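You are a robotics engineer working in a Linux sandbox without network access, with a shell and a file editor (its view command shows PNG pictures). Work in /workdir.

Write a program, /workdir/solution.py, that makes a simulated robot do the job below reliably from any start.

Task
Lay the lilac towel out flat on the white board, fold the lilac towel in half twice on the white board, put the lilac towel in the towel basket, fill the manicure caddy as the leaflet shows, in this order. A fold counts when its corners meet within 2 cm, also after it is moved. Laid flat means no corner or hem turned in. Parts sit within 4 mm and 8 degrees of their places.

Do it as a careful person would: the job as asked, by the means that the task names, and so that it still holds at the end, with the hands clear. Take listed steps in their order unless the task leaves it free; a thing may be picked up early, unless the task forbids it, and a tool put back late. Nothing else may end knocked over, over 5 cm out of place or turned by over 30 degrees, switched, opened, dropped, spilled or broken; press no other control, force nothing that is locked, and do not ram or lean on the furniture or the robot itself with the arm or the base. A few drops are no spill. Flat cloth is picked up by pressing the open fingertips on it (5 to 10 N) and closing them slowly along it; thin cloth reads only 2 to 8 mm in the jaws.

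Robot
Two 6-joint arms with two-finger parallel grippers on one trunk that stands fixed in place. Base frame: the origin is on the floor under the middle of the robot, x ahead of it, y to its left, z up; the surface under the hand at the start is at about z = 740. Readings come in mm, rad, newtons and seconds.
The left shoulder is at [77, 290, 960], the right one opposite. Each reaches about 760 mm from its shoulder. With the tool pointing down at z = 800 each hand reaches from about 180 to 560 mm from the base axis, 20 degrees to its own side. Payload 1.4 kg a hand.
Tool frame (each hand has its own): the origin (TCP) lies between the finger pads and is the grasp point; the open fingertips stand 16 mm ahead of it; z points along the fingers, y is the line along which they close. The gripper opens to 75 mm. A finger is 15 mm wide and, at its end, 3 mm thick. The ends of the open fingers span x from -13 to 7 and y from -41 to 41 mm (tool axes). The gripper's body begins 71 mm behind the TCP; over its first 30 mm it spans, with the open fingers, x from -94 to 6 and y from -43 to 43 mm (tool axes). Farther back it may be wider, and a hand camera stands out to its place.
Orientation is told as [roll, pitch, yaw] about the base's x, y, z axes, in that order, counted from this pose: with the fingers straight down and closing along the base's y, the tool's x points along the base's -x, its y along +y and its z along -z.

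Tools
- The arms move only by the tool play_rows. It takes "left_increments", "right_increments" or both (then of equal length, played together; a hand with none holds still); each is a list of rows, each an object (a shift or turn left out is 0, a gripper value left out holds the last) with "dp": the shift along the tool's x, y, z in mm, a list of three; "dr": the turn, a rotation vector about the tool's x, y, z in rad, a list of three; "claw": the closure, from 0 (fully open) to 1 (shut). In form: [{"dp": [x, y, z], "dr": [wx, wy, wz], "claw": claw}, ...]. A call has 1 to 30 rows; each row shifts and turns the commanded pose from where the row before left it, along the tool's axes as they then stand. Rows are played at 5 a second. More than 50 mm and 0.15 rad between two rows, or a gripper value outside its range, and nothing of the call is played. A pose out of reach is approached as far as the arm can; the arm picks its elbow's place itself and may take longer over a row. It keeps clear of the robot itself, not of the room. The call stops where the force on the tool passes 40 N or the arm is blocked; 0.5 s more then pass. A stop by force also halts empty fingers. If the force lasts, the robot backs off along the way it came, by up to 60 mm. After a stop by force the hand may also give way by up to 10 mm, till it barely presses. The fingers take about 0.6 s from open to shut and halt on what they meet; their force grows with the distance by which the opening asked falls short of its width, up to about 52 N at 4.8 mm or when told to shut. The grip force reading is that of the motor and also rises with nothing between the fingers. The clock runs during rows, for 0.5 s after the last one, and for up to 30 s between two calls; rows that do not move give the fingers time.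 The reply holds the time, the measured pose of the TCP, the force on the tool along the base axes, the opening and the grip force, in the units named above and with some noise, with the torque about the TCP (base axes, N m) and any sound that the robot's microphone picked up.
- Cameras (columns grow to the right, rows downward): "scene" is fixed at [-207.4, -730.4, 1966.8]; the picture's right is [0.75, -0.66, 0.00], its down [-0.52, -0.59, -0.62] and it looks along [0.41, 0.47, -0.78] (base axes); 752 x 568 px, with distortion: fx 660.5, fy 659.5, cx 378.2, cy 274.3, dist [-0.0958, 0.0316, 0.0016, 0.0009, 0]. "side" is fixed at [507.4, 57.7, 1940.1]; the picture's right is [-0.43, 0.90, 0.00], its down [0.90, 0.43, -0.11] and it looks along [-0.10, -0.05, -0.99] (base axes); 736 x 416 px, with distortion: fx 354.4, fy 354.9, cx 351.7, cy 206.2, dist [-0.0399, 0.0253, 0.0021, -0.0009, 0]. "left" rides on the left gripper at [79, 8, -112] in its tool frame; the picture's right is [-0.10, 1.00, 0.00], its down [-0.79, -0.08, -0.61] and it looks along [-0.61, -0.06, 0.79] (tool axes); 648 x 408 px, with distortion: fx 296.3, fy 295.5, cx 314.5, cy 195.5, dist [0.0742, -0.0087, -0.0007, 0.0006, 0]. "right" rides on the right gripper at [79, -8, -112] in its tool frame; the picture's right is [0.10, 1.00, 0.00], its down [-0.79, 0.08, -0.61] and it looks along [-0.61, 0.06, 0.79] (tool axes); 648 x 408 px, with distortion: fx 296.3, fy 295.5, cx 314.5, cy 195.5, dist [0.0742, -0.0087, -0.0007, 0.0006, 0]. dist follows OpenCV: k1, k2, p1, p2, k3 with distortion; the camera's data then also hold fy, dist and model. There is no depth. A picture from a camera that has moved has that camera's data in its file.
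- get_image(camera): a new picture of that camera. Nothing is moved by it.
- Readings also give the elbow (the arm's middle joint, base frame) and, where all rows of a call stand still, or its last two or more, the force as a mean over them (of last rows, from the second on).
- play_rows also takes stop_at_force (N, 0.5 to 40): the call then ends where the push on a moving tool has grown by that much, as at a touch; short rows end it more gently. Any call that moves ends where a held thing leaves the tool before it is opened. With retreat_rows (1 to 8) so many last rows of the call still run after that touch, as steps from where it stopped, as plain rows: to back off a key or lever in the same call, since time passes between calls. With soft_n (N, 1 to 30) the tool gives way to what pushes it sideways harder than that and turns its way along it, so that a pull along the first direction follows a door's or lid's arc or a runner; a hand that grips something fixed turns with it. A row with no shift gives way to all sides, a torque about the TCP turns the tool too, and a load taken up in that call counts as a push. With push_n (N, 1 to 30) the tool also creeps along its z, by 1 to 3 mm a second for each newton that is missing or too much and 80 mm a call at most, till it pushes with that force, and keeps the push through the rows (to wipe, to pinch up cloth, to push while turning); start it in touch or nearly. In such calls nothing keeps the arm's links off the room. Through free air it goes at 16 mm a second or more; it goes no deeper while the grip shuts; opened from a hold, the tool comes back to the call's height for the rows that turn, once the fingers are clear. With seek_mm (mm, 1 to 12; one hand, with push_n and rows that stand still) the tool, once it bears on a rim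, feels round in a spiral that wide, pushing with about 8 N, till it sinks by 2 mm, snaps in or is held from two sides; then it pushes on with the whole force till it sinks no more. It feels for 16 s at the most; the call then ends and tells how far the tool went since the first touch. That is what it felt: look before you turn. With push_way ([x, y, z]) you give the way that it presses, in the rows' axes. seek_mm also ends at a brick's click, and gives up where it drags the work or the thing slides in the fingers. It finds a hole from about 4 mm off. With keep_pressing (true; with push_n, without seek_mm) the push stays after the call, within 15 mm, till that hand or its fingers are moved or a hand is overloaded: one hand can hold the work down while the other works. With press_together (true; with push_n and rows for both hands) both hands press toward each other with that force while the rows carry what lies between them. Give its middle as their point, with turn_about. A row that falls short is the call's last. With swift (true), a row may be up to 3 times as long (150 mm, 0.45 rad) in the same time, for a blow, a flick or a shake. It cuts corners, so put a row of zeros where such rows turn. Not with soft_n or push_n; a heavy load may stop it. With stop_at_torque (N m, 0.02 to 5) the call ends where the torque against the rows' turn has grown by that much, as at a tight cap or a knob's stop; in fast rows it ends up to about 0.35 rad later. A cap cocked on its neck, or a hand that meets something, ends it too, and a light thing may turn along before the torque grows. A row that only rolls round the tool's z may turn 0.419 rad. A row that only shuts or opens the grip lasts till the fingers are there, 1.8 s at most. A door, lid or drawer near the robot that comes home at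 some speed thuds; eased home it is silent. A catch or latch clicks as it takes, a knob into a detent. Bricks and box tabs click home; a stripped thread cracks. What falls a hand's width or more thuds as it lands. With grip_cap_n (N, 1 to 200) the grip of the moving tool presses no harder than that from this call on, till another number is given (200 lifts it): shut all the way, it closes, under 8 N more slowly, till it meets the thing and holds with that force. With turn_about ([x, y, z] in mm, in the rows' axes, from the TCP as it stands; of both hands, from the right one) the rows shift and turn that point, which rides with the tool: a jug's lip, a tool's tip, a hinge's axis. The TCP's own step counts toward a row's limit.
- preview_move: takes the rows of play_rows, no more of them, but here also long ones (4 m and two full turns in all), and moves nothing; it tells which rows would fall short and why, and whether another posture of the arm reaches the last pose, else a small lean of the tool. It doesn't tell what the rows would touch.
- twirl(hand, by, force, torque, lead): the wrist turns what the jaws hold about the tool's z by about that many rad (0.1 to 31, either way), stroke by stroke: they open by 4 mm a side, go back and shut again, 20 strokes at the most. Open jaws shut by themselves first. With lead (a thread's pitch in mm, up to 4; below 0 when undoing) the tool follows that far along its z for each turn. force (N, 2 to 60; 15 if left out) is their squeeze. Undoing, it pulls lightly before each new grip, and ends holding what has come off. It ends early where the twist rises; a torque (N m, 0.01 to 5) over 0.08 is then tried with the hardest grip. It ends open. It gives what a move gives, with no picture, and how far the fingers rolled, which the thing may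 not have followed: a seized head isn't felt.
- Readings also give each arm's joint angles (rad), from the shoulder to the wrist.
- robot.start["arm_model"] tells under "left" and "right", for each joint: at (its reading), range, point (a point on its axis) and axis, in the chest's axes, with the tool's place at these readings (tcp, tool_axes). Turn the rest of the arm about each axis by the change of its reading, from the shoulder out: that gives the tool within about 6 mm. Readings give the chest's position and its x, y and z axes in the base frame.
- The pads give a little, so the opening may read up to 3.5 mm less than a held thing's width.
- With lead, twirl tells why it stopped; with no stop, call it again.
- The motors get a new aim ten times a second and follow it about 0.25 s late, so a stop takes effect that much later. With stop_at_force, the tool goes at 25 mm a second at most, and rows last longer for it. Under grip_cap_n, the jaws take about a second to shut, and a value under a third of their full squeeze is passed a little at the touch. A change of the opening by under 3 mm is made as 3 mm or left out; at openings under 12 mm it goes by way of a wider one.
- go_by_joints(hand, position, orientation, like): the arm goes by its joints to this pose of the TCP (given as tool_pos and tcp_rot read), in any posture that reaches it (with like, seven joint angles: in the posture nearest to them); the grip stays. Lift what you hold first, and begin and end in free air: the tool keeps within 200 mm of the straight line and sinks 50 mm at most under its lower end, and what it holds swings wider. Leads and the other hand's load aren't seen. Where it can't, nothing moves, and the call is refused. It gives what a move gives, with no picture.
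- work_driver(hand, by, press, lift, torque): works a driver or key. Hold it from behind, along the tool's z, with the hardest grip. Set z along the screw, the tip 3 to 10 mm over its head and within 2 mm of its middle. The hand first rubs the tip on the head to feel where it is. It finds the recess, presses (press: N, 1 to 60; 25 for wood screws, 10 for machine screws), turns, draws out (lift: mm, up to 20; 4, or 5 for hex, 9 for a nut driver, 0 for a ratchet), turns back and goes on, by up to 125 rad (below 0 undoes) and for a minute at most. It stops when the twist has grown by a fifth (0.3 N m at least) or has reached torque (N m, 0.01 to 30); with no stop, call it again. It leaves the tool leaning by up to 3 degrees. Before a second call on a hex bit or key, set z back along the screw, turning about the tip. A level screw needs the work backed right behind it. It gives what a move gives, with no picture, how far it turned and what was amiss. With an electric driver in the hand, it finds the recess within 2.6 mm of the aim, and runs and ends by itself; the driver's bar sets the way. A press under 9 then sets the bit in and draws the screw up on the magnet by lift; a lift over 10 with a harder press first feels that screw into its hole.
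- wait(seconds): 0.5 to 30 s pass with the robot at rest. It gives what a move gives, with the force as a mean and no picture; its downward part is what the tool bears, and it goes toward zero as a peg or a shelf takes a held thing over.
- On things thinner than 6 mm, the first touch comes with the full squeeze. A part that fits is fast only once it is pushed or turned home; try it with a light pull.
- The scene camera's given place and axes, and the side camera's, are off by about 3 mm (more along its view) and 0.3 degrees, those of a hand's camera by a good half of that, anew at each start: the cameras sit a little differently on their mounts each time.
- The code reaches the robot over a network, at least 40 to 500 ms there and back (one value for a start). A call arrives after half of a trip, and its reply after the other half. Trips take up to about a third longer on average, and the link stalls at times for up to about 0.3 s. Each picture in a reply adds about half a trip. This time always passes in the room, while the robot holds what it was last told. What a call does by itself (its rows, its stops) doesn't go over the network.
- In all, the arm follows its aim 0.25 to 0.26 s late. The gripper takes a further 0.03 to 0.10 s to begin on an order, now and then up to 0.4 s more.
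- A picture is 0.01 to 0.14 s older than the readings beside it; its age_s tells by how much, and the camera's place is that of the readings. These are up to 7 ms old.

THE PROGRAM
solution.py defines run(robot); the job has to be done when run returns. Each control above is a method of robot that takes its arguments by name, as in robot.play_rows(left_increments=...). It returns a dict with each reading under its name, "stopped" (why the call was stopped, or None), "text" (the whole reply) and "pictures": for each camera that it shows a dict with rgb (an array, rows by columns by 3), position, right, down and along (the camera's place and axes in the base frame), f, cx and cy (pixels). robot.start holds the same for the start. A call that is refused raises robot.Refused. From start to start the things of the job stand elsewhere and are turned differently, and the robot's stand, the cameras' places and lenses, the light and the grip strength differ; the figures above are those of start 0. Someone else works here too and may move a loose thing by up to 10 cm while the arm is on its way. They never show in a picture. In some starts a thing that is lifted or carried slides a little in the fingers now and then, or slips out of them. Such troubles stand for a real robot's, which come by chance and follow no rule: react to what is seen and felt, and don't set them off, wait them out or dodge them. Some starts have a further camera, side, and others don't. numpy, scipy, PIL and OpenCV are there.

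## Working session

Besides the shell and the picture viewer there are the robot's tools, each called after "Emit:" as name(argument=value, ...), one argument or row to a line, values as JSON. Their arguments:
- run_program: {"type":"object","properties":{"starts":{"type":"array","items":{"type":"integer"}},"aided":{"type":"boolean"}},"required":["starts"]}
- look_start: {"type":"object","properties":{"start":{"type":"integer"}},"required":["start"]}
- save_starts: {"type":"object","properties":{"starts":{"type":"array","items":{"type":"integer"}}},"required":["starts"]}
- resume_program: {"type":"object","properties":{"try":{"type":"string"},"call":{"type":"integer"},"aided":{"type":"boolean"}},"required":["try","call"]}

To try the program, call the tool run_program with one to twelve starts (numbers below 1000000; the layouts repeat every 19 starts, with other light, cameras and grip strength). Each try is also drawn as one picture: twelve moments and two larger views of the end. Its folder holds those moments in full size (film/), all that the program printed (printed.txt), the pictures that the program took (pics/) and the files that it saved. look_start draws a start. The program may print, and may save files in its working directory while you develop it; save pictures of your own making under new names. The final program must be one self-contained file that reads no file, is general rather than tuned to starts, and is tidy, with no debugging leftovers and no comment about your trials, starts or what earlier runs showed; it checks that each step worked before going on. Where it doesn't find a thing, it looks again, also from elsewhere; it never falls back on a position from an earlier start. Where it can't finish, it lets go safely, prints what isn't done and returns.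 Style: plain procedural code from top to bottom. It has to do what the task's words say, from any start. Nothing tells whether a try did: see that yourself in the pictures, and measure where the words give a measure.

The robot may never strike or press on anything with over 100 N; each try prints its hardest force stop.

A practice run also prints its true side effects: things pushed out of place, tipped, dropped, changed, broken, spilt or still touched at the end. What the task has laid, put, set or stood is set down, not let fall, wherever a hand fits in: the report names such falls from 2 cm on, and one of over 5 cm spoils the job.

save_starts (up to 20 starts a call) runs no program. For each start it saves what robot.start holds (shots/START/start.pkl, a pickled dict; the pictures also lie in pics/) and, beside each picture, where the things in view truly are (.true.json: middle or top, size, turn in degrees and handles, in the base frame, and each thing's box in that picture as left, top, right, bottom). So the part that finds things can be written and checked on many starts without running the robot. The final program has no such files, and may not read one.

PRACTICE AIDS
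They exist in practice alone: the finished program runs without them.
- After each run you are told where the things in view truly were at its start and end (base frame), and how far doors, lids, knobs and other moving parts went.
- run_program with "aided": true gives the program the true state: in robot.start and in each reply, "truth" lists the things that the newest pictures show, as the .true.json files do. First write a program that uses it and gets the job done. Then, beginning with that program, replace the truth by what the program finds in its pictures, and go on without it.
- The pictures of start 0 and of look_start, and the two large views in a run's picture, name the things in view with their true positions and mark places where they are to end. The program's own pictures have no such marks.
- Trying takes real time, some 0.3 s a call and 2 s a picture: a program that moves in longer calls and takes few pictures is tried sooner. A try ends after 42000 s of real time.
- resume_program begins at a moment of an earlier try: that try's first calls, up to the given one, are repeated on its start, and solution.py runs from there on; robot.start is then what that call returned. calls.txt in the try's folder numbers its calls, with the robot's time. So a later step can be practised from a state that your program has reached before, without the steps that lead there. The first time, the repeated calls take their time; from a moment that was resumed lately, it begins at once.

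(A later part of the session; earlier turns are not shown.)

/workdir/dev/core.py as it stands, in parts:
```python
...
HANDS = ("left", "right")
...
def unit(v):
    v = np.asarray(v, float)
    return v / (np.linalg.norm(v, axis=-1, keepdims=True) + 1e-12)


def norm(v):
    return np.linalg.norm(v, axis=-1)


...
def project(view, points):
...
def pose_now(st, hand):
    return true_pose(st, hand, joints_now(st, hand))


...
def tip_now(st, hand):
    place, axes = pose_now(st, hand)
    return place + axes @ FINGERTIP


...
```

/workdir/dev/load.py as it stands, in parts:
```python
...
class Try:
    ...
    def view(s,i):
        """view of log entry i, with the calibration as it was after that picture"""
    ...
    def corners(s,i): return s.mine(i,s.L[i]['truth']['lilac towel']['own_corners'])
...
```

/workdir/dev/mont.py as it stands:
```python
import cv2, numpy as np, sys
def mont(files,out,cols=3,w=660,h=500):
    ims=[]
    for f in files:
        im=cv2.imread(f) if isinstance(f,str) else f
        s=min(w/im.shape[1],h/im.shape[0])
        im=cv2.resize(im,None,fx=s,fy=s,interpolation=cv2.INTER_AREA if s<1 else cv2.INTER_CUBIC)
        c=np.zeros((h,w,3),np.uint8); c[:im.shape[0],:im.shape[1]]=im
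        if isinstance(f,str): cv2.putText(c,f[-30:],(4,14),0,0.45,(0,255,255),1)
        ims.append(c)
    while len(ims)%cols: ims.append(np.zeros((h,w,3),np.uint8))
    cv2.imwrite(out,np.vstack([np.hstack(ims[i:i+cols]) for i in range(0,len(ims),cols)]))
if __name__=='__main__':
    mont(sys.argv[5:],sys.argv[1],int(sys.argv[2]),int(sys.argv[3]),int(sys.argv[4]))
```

```bash
cd /workdir/dev; python3 t41.py 014; cat t42.py; python3 t42.py 014
```

```text
57 l edge-t0  -11 sweep  11 depth  22 drag  -3 | flapz  14 | over  36 | aimed  39 result  -3 | inset  17 ->  14 side  15  z  9
57 r edge-t0  -13 sweep  11 depth  24 drag  -9 | flapz   2 | over  34 | aimed  38 result  -4 | inset  20 ->  14 side  -1  z 17
57    2nd: edge-t0  -20 sweep  11 depth(top)  31 drag -17 | over top  42 3rd  56 | aimed  45 | inset  61 ->  58, target  56
60 l edge-t0  -12 sweep  12 depth  24 drag   1 | flapz  13 | over  27 | aimed  33 result  -6 | inset  21 ->  19 side  12  z 17
60 r edge-t0   -9 sweep  12 depth  21 drag  -6 | flapz   2 | over  30 | aimed  34 result  -4 | inset  15 ->  11 side   0  z 21
60    2nd: edge-t0  -23 sweep  16 depth(top)  39 drag -12 | over top  33 3rd  46 | aimed  38 | inset  62 ->  63, target  57
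61 l edge-t0  -12 sweep  11 depth  23 drag  -9 | flapz   5 | over  27 | aimed  29 result  -2 | inset  12 ->  14 side  15  z 23
61 r edge-t0   -9 sweep  10 depth  19 drag -11 | flapz   3 | over  34 | aimed  37 result  -3 | inset  18 ->  15 side  -2  z 20
62 l edge-t0   -8 sweep   9 depth  18 drag  -2 | flapz  18 | over  19 | aimed  40 result -21 | inset  19 ->  21 side   9  z  9
62 r edge-t0  -12 sweep  10 depth  23 drag -11 | flapz  13 | over  32 | aimed  37 result  -5 | inset  19 ->   9 side   7  z 14
62    2nd: edge-t0  -20 sweep  14 depth(top)  34 drag -14 | over top  42 3rd  57 | aimed  54 | inset  61 ->  56, target  59
63 l edge-t0  -13 sweep  10 depth  23 drag  -9 | flapz   0 | over  37 | aimed  38 result  -1 | inset  19 ->  15 side  18  z 13
63 r edge-t0   -8 sweep  10 depth  18 drag  -7 | flapz  13 | over  35 | aimed  38 result  -3 | inset  22 ->   4 side   6  z 14
65 l edge-t0  -15 sweep  12 depth  28 drag -10 | flapz   1 | over  37 | aimed  37 result   0 | inset  18 ->  15 side   9  z 13
65 r edge-t0  -10 sweep  12 depth  22 drag  -8 | flapz   4 | over  37 | aimed  36 result   1 | inset  16 ->  14 side   1  z 11
65    2nd: edge-t0  -23 sweep  24 depth(top)  47 drag -11 | over top  39 3rd  57 | aimed  50 | inset  58 ->  57, target  46
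67 l edge-t0  -10 sweep  10 depth  20 drag  -3 | flapz  18 | over  19 | aimed  32 result -13 | inset  17 ->  23 side   9  z 10
67 r edge-t0   -7 sweep  13 depth  20 drag  -9 | flapz  14 | over  33 | aimed  35 result  -2 | inset  21 ->   4 side  10  z 13
69 l edge-t0  -10 sweep  13 depth  23 drag  -3 | flapz  -1 | over  37 | aimed  39 result  -1 | inset  21 ->  15 side  12  z 15
69 r edge-t0  -11 sweep  15 depth  26 drag  -9 | flapz  14 | over  32 | aimed  36 result  -5 | inset  19 ->  13 side   5  z 13
69    2nd: edge-t0  -21 sweep  14 depth(top)  36 drag -13 | over top  43 3rd  57 | aimed  60 | inset  57 ->  52, target  57
72 l edge-t0  -10 sweep   9 depth  20 drag  -6 | flapz   0 | over  41 | aimed  36 result   5 | inset  18 ->  16 side  15  z 17
72 r edge-t0  -15 sweep   8 depth  23 drag  -6 | flapz   1 | over  35 | aimed  39 result  -4 | inset  19 ->  14 side   1  z 17
72    2nd: edge-t0  -24 sweep  14 depth(top)  37 drag -14 | over top  42 3rd  55 | aimed  49 | inset  52 ->  50, target  56
73 l edge-t0  -12 sweep   9 depth  21 drag -13 | flapz   1 | over  37 | aimed  36 result   1 | inset  20 ->  12 side  21  z 16
73 r edge-t0  -13 sweep  13 depth  26 drag   1 | flapz   1 | over  30 | aimed  34 result  -4 | inset  18 ->   8 side   4  z 16
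73    2nd: edge-t0  -20 sweep  12 depth(top)  33 drag -12 | over top  45 3rd  55 | aimed  45 | inset  56 ->  52, target  45
from load import *
ims=[]
for run in sys.argv[1:]:
  for d in sorted(glob.glob(f'/workdir/runs/{run}_start*'),key=lambda d:int(d.split('start')[-1])):
    T=Try(d); st=T.st; L=T.L
    for i,l in enumerate(L):
        if l['tag']=='fold_over' and L[i-1]['tag']=='pinch' and 'right_increments' not in l['kw']:
            j=i; s='%d'%T.k
            while L[j]['tag']=='fold_over':
                if L[j]['call']=='get_image':
                    v=T.view(j); c=T.corners(j); lo=np.argsort(c[:,2])[:2]; tw=towel_map(st,v,753.); f=corner_near(tw,c[lo[0],:2],45)
                    s+=' | found-true %s 2nd-true %s'%(None if f is None else np.round(f-c[lo[0],:2]),np.round(c[lo[1],:2]-c[lo[0],:2]))
                    im=v.rgb[:,:,::-1].copy()
                    for m,p in enumerate(c): u=tuple(np.int32(project(v,p))); cv2.circle(im,u,3,(0,200,0),1)
                    for q in towel_corners(tw): cv2.circle(im,tuple(np.int32(project(v,at_height(q.place,753)))),4,(0,0,255),2)
                    cv2.putText(im,'%d #%d'%(T.k,j+1),(3,24),0,0.8,(0,0,200),2); ims.append(im)
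                else:
                    st.belief=L[j]['belief']; st.seen_at=L[j]['seen_at']; st.reply=L[j]['r']; last=(tip_now(st,'left'),T.corners(j),pose_now(st,'left')[1][:,2])
                j+=1
            c=last[1]; print(s,'| end tip-true',np.round(last[0]-c[c[:,2].argmin()]),'tip',np.round(last[0]),np.round(last[2],2).tolist())
mont(ims[:12],'/workdir/v/m1.png',4,372,234)
57 | found-true [ 1. -7.] 2nd-true [-4. -1.] | found-true [18. -8.] 2nd-true [-4. -1.] | end tip-true [-58.  45.  24.] tip [ 455. -147.  772.] [0.35, -0.26, -0.9]
60 | found-true [ 4. -8.] 2nd-true [-4.  0.] | found-true [18. -8.] 2nd-true [-5.  1.] | end tip-true [-58.  42.  15.] tip [ 464. -152.  769.] [0.37, -0.32, -0.87]
62 | found-true [1. 1.] 2nd-true [-5.  6.] | found-true None 2nd-true [-5.  6.] | end tip-true [-56.  56.  24.] tip [456. -86. 776.] [0.25, -0.2, -0.95]
65 | found-true [ 4. -2.] 2nd-true [0. 2.] | found-true [15. -3.] 2nd-true [0. 2.] | end tip-true [-47.  50.  26.] tip [457. -39. 774.] [0.19, -0.12, -0.98]
69 | found-true [-1.  3.] 2nd-true [-5.  5.] | found-true None 2nd-true [-5.  6.] | end tip-true [-61.  56.  25.] tip [ 465. -109.  773.] [0.32, -0.24, -0.92]
72 | found-true [ 2. -6.] 2nd-true [-3.  1.] | found-true [ 9. -4.] 2nd-true [-3.  1.] | end tip-true [-55.  52.  25.] tip [456. -82. 773.] [0.24, -0.18, -0.95]
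73 | found-true [5. 1.] 2nd-true [-4.  3.] | found-true [13.  3.] 2nd-true [-5.  3.] | end tip-true [-50.  36.  21.] tip [ 479. -131.  776.] [0.36, -0.27, -0.89]
```

```bash
cd /workdir/dev; grep -h "fold_forward" ../runs/014_start{62,67,69}/res.txt | cut -c1-60; cat > t44.py <<'E'
from load import *
# nearest corner in the tool frame through fold 1
run=sys.argv[1]
for k in sys.argv[2:]:
    T=Try(f'/workdir/runs/{run}_start{k}'); st=T.st; L=T.L
    for i,l in enumerate(L):
        if l['tag']=='fold_over' and L[i-1]['tag']=='pinch' and 'right_increments' in l['kw']:
            j=i
            while L[j]['tag']=='fold_over': j+=1
            ks={}
            for m in range(i-4,j+2):
                l=L[m]
                if 't' not in l['r']: continue
                st.belief=l['belief']; st.seen_at=l['seen_at']; st.reply=l['r']; c=T.corners(m); s='%s %d %s'%(k,m+1,l['tag'][:6])
                for h in HANDS:
                    tip=tip_now(st,h); ks.setdefault(h,norm(c-tip).argmin())
                    s+=' | %s w%.1f %s F%s'%(np.int32(tip),l['r'][h+'_grip_width'],np.int32(np.round(c[ks[h]]-tip)),np.int32(l['r'][h+'_force']))
                print(s)
E
python3 t44.py 014 62 67 69
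```

```text
  fold_forward #55-73 t=143+34 (True, 'pairs [9, 9, 23, 23] 
  fold_forward #54-72 t=146+28 (True, 'pairs [10, 10, 16, 16
  fold_forward #51-70 t=125+39 (True, 'pairs [7, 7, 12, 12] 
62 61 pinch | [351 164 749] w42.6 [-9 20  0] F[-1  0  0] | [ 345 -165  747] w43.2 [-14 -18   2] F[-1  0  2]
62 62 pinch | [350 164 747] w42.6 [-8 20  3] F[1 0 6] | [ 344 -164  745] w43.6 [-13 -19   3] F[0 0 7]
62 63 pinch | [359 165 747] w4.6 [-1 18 18] F[-2  0  8] | [ 355 -165  746] w5.0 [ -3 -11  13] F[-2  0  8]
62 64 pinch | [359 165 777] w4.0 [-2 18 15] F[ 1 -1 -1] | [ 357 -163  775] w5.0 [ -4 -11  11] F[ 0  0 -1]
62 65 fold_o | [355 160 835] w4.0 [-2 17 15] F[-1  1  0] | [ 357 -164  838] w5.0 [ -5 -10  11] F[-1  0  0]
62 68 fold_o | [468 147 776] w4.0 [-1 16 17] F[-2  0  0] | [ 461 -168  772] w5.0 [ -4 -11  11] F[-3  0  0]
62 71 fold_o | [480 145 761] w4.0 [ 0 17 16] F[-3  0  1] | [ 468 -169  759] w5.0 [ -4 -11  11] F[-3  0  1]
62 72 fold_f | [482 144 760] w40.3 [17 22 -7] F[0 0 0] | [ 471 -168  759] w40.3 [14 -8 19] F[-1  0  0]
62 73 fold_f | [480 144 838] w40.3 [ 19  22 -84] F[ 0  0 -1] | [ 469 -168  834] w40.3 [ 31 -10 -76] F[0 0 0]
67 60 pinch | [284 117 749] w42.5 [-11  19   0] F[0 1 1] | [ 263 -210  748] w42.5 [ -9 -19   0] F[0 0 2]
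67 61 pinch | [283 116 745] w42.9 [-9 20  4] F[0 1 7] | [ 262 -210  746] w42.5 [ -8 -19   1] F[0 0 8]
67 62 pinch | [293 117 746] w3.7 [-2 16 18] F[-2  0  7] | [ 274 -210  747] w4.8 [  1 -12  14] F[-2  1 10]
67 63 pinch | [292 116 777] w3.3 [-1 17 16] F[ 0  0 -1] | [ 279 -208  778] w4.4 [  0 -13  12] F[ 1  0 -1]
67 64 fold_o | [363 110 839] w3.3 [-2 15 18] F[-2  1 -1] | [ 350 -212  839] w4.4 [  1 -11  13] F[-2  0  0]
67 67 fold_o | [477  99 777] w3.3 [-2 18 18] F[-2  1  0] | [ 456 -218  774] w4.4 [  1 -11  13] F[-1  0  0]
67 70 fold_o | [484  96 762] w3.3 [-3 19 17] F[-2  0  0] | [ 467 -220  762] w4.4 [  0 -11  13] F[-1  0  2]
67 71 fold_f | [486  95 762] w40.3 [18 23 -8] F[-2  1  0] | [ 470 -219  762] w39.6 [15 -4 20] F[-1  0  1]
67 72 fold_f | [486  95 842] w40.3 [ 19  23 -87] F[ 4 -2  0] | [ 469 -218  839] w39.6 [ 31  -7 -81] F[ 0  0 -1]
69 57 pinch | [321  75 749] w43.0 [-13  21  -2] F[0 1 2] | [ 350 -251  748] w43.4 [-12 -19   0] F[0 0 1]
69 58 pinch | [320  75 747] w43.0 [-12  21   0] F[ 0 -1  8] | [ 348 -251  745] w43.4 [-10 -20   3] F[0 0 6]
69 59 pinch | [333  76 748] w4.8 [-2 19 -1] F[-2  1  8] | [ 362 -249  746] w5.2 [ -2 -11  14] F[-2  0  7]
69 60 pinch | [333  76 776] w4.9 [-1 19 -3] F[ 0  0 -1] | [ 364 -249  777] w5.1 [ -3 -10  14] F[ 0  0 -1]
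69 61 fold_o | [343  75 836] w4.9 [-2 17 -3] F[-2  1  0] | [ 373 -242  836] w5.1 [ -3 -10  15] F[-3  0  0]
69 64 fold_o | [451  86 775] w4.9 [-3 17 -3] F[-2  1  0] | [ 467 -233  773] w5.1 [ -3 -12  16] F[-2  0  0]
69 67 fold_o | [460  82 760] w4.9 [-2 17 -2] F[-3  2  0] | [ 486 -234  760] w5.1 [ -3 -12  15] F[-1  0  0]
69 68 fold_o | [460  82 760] w4.9 [-2 17 -2] F[-1  0  0] | [ 487 -234  760] w5.1 [ -3 -12  16] F[-2  0  0]
69 69 fold_f | [463  80 760] w40.0 [16 17 18] F[0 0 0] | [ 488 -235  760] w39.9 [15 -8 21] F[0 0 0]
69 70 fold_f | [461  81 835] w40.0 [ 35  19 -76] F[0 0 0] | [ 486 -235  837] w39.9 [ 34  -9 -79] F[ 0  0 -2]
```

```bash
cd /workdir/dev; cat > t45.py <<'E'
from load import *
# every hem/corner pinch: width, corner in the tool, tip heights
for run in sys.argv[1:]:
  for d in sorted(glob.glob(f'/workdir/runs/{run}_start*'),key=lambda d:int(d.split('start')[-1])):
    T=Try(d); st=T.st; L=T.L
    def at(i,h):
        l=L[i]; st.belief=l['belief']; st.seen_at=l['seen_at']; st.reply=l['r']; return tip_now(st,h),T.corners(i),pose_now(st,h)[1],l['r'][h+'_grip_width'],l['r'][h+'_force']
    for i,l in enumerate(L):
        if l['tag']=='fold_over' and L[i-1]['tag']=='pinch' and 'right_increments' in l['kw']:
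            j=i
            while L[j]['tag']=='fold_over': j+=1
            for h in HANDS:
                t0,c0,R,w0,F0=at(i-3,h); t1,c1,R1,w1,F1=at(i-2,h); _,_,_,w,_=at(i-1,h); t2,c2,*_=at(j-1 if 't' in L[j-1]['r'] else j,h); t3,c3,*_=at(j+1,h)
                inw=unit(R[:,1]*[1,1,0]); sg=np.sign(inw@(c0.mean(0)-t0)); inw*=sg; k=norm(c0-t0).argmin()
                print(run,T.k,h[0],'w %.1f over %3.0f flapz %3.0f | tilt %.1f tipz %.1f Fz %.1f -> %.1f Fin %.1f pitch %.2f | c0z %.0f'%(w,(c3[k]-t2)@inw,c1[k][2]-t1[2],sg*R[2,1]*43,t0[2]-745,F0[2],F1[2],np.dot(F1,inw),np.arccos(-R[2,2]),c0[k][2]-745))
E
python3 t45.py 013 014 | sort -k7 -n
```

```text
014 62 l w 4.0 over  19 flapz  18 | tilt 2.8 tipz 2.1 Fz 6.5 -> 8.4 Fin -2.4 pitch 0.08 | c0z 5
014 67 l w 3.3 over  19 flapz  18 | tilt 2.8 tipz 0.9 Fz 7.1 -> 7.3 Fin -2.6 pitch 0.08 | c0z 5
014 60 l w 4.0 over  27 flapz  13 | tilt 2.8 tipz 4.0 Fz 9.3 -> 10.6 Fin -3.4 pitch 0.08 | c0z 3
014 61 l w 4.5 over  27 flapz   5 | tilt 2.4 tipz 1.4 Fz 8.1 -> 7.3 Fin -1.9 pitch 0.21 | c0z 3
013 41 l w 3.5 over  29 flapz  25 | tilt 2.6 tipz 1.4 Fz 8.5 -> 8.5 Fin -3.5 pitch 0.08 | c0z 9
014 60 r w 4.8 over  30 flapz   2 | tilt 2.3 tipz 0.1 Fz 5.4 -> 7.1 Fin -2.2 pitch 0.16 | c0z 3
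014 73 r w 4.8 over  30 flapz   1 | tilt 2.9 tipz 1.4 Fz 8.0 -> 8.2 Fin -1.6 pitch 0.17 | c0z 3
013 41 r w 3.8 over  32 flapz   1 | tilt 2.0 tipz 0.2 Fz 5.4 -> 6.9 Fin -2.6 pitch 0.17 | c0z 3
014 62 r w 5.0 over  32 flapz  13 | tilt 2.7 tipz 0.6 Fz 7.5 -> 8.3 Fin -2.3 pitch 0.16 | c0z 4
014 69 r w 5.1 over  32 flapz  14 | tilt 2.6 tipz 0.4 Fz 6.6 -> 7.2 Fin -2.8 pitch 0.16 | c0z 3
014 67 r w 4.4 over  33 flapz  14 | tilt 2.8 tipz 1.6 Fz 8.4 -> 10.8 Fin -2.1 pitch 0.15 | c0z 3
014 57 r w 5.1 over  34 flapz   2 | tilt 2.7 tipz 0.1 Fz 6.9 -> 8.6 Fin -3.0 pitch 0.16 | c0z 3
014 61 r w 4.0 over  34 flapz   3 | tilt 2.6 tipz -0.1 Fz 8.2 -> 9.0 Fin -3.7 pitch 0.16 | c0z 3
014 63 r w 4.5 over  35 flapz  13 | tilt 2.5 tipz -0.3 Fz 7.6 -> 8.7 Fin -2.5 pitch 0.15 | c0z 5
014 72 r w 5.3 over  35 flapz   1 | tilt 2.9 tipz 1.8 Fz 6.9 -> 8.8 Fin -3.7 pitch 0.17 | c0z 3
014 57 l w 5.9 over  36 flapz  14 | tilt 2.7 tipz 3.0 Fz 8.1 -> 8.9 Fin -2.5 pitch 0.08 | c0z 10
014 63 l w 5.2 over  37 flapz   0 | tilt 3.0 tipz 2.0 Fz 9.4 -> 12.9 Fin -4.0 pitch 0.09 | c0z 5
014 65 l w 4.0 over  37 flapz   1 | tilt 2.6 tipz 2.3 Fz 6.4 -> 10.6 Fin -2.9 pitch 0.21 | c0z 3
014 65 r w 4.9 over  37 flapz   4 | tilt 2.7 tipz 2.2 Fz 7.0 -> 8.9 Fin -2.3 pitch 0.16 | c0z 3
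014 69 l w 4.9 over  37 flapz  -1 | tilt 2.6 tipz 3.0 Fz 8.3 -> 8.6 Fin -1.9 pitch 0.08 | c0z 3
014 73 l w 5.7 over  37 flapz   1 | tilt 2.7 tipz 1.9 Fz 7.6 -> 9.9 Fin -3.2 pitch 0.08 | c0z 3
014 72 l w 5.1 over  41 flapz   0 | tilt 2.8 tipz 2.2 Fz 6.3 -> 9.8 Fin -3.3 pitch 0.08 | c0z 3
```

```bash
cd /workdir/dev; cat > t46.py <<'E'
from load import *
ims=[]
for k in sys.argv[2:]:
    T=Try(f'/workdir/runs/{sys.argv[1]}_start{k}'); st=T.st; L=T.L
    for i,l in enumerate(L):
        if l['tag']=='fold_over' and L[i-1]['tag']=='pinch' and 'right_increments' in l['kw']:
            for j in (i+1,i+2):
                v=T.view(j); c=T.corners(j); im=v.rgb[:,:,::-1].copy()
                for p in c: cv2.circle(im,tuple(np.int32(project(v,p))),2,(0,200,0),-1)
                im=cv2.resize(im[130:330,190:440],None,fx=1.5,fy=1.5,interpolation=cv2.INTER_CUBIC)
                cv2.putText(im,'%s %s'%(k,v.name),(3,20),0,0.7,(0,0,200),2); ims.append(im)
mont(ims,'/workdir/v/m1.png',4,375,300)
E
python3 t46.py 014 62 67 60 69 72 57
```

```text
(no output)
```

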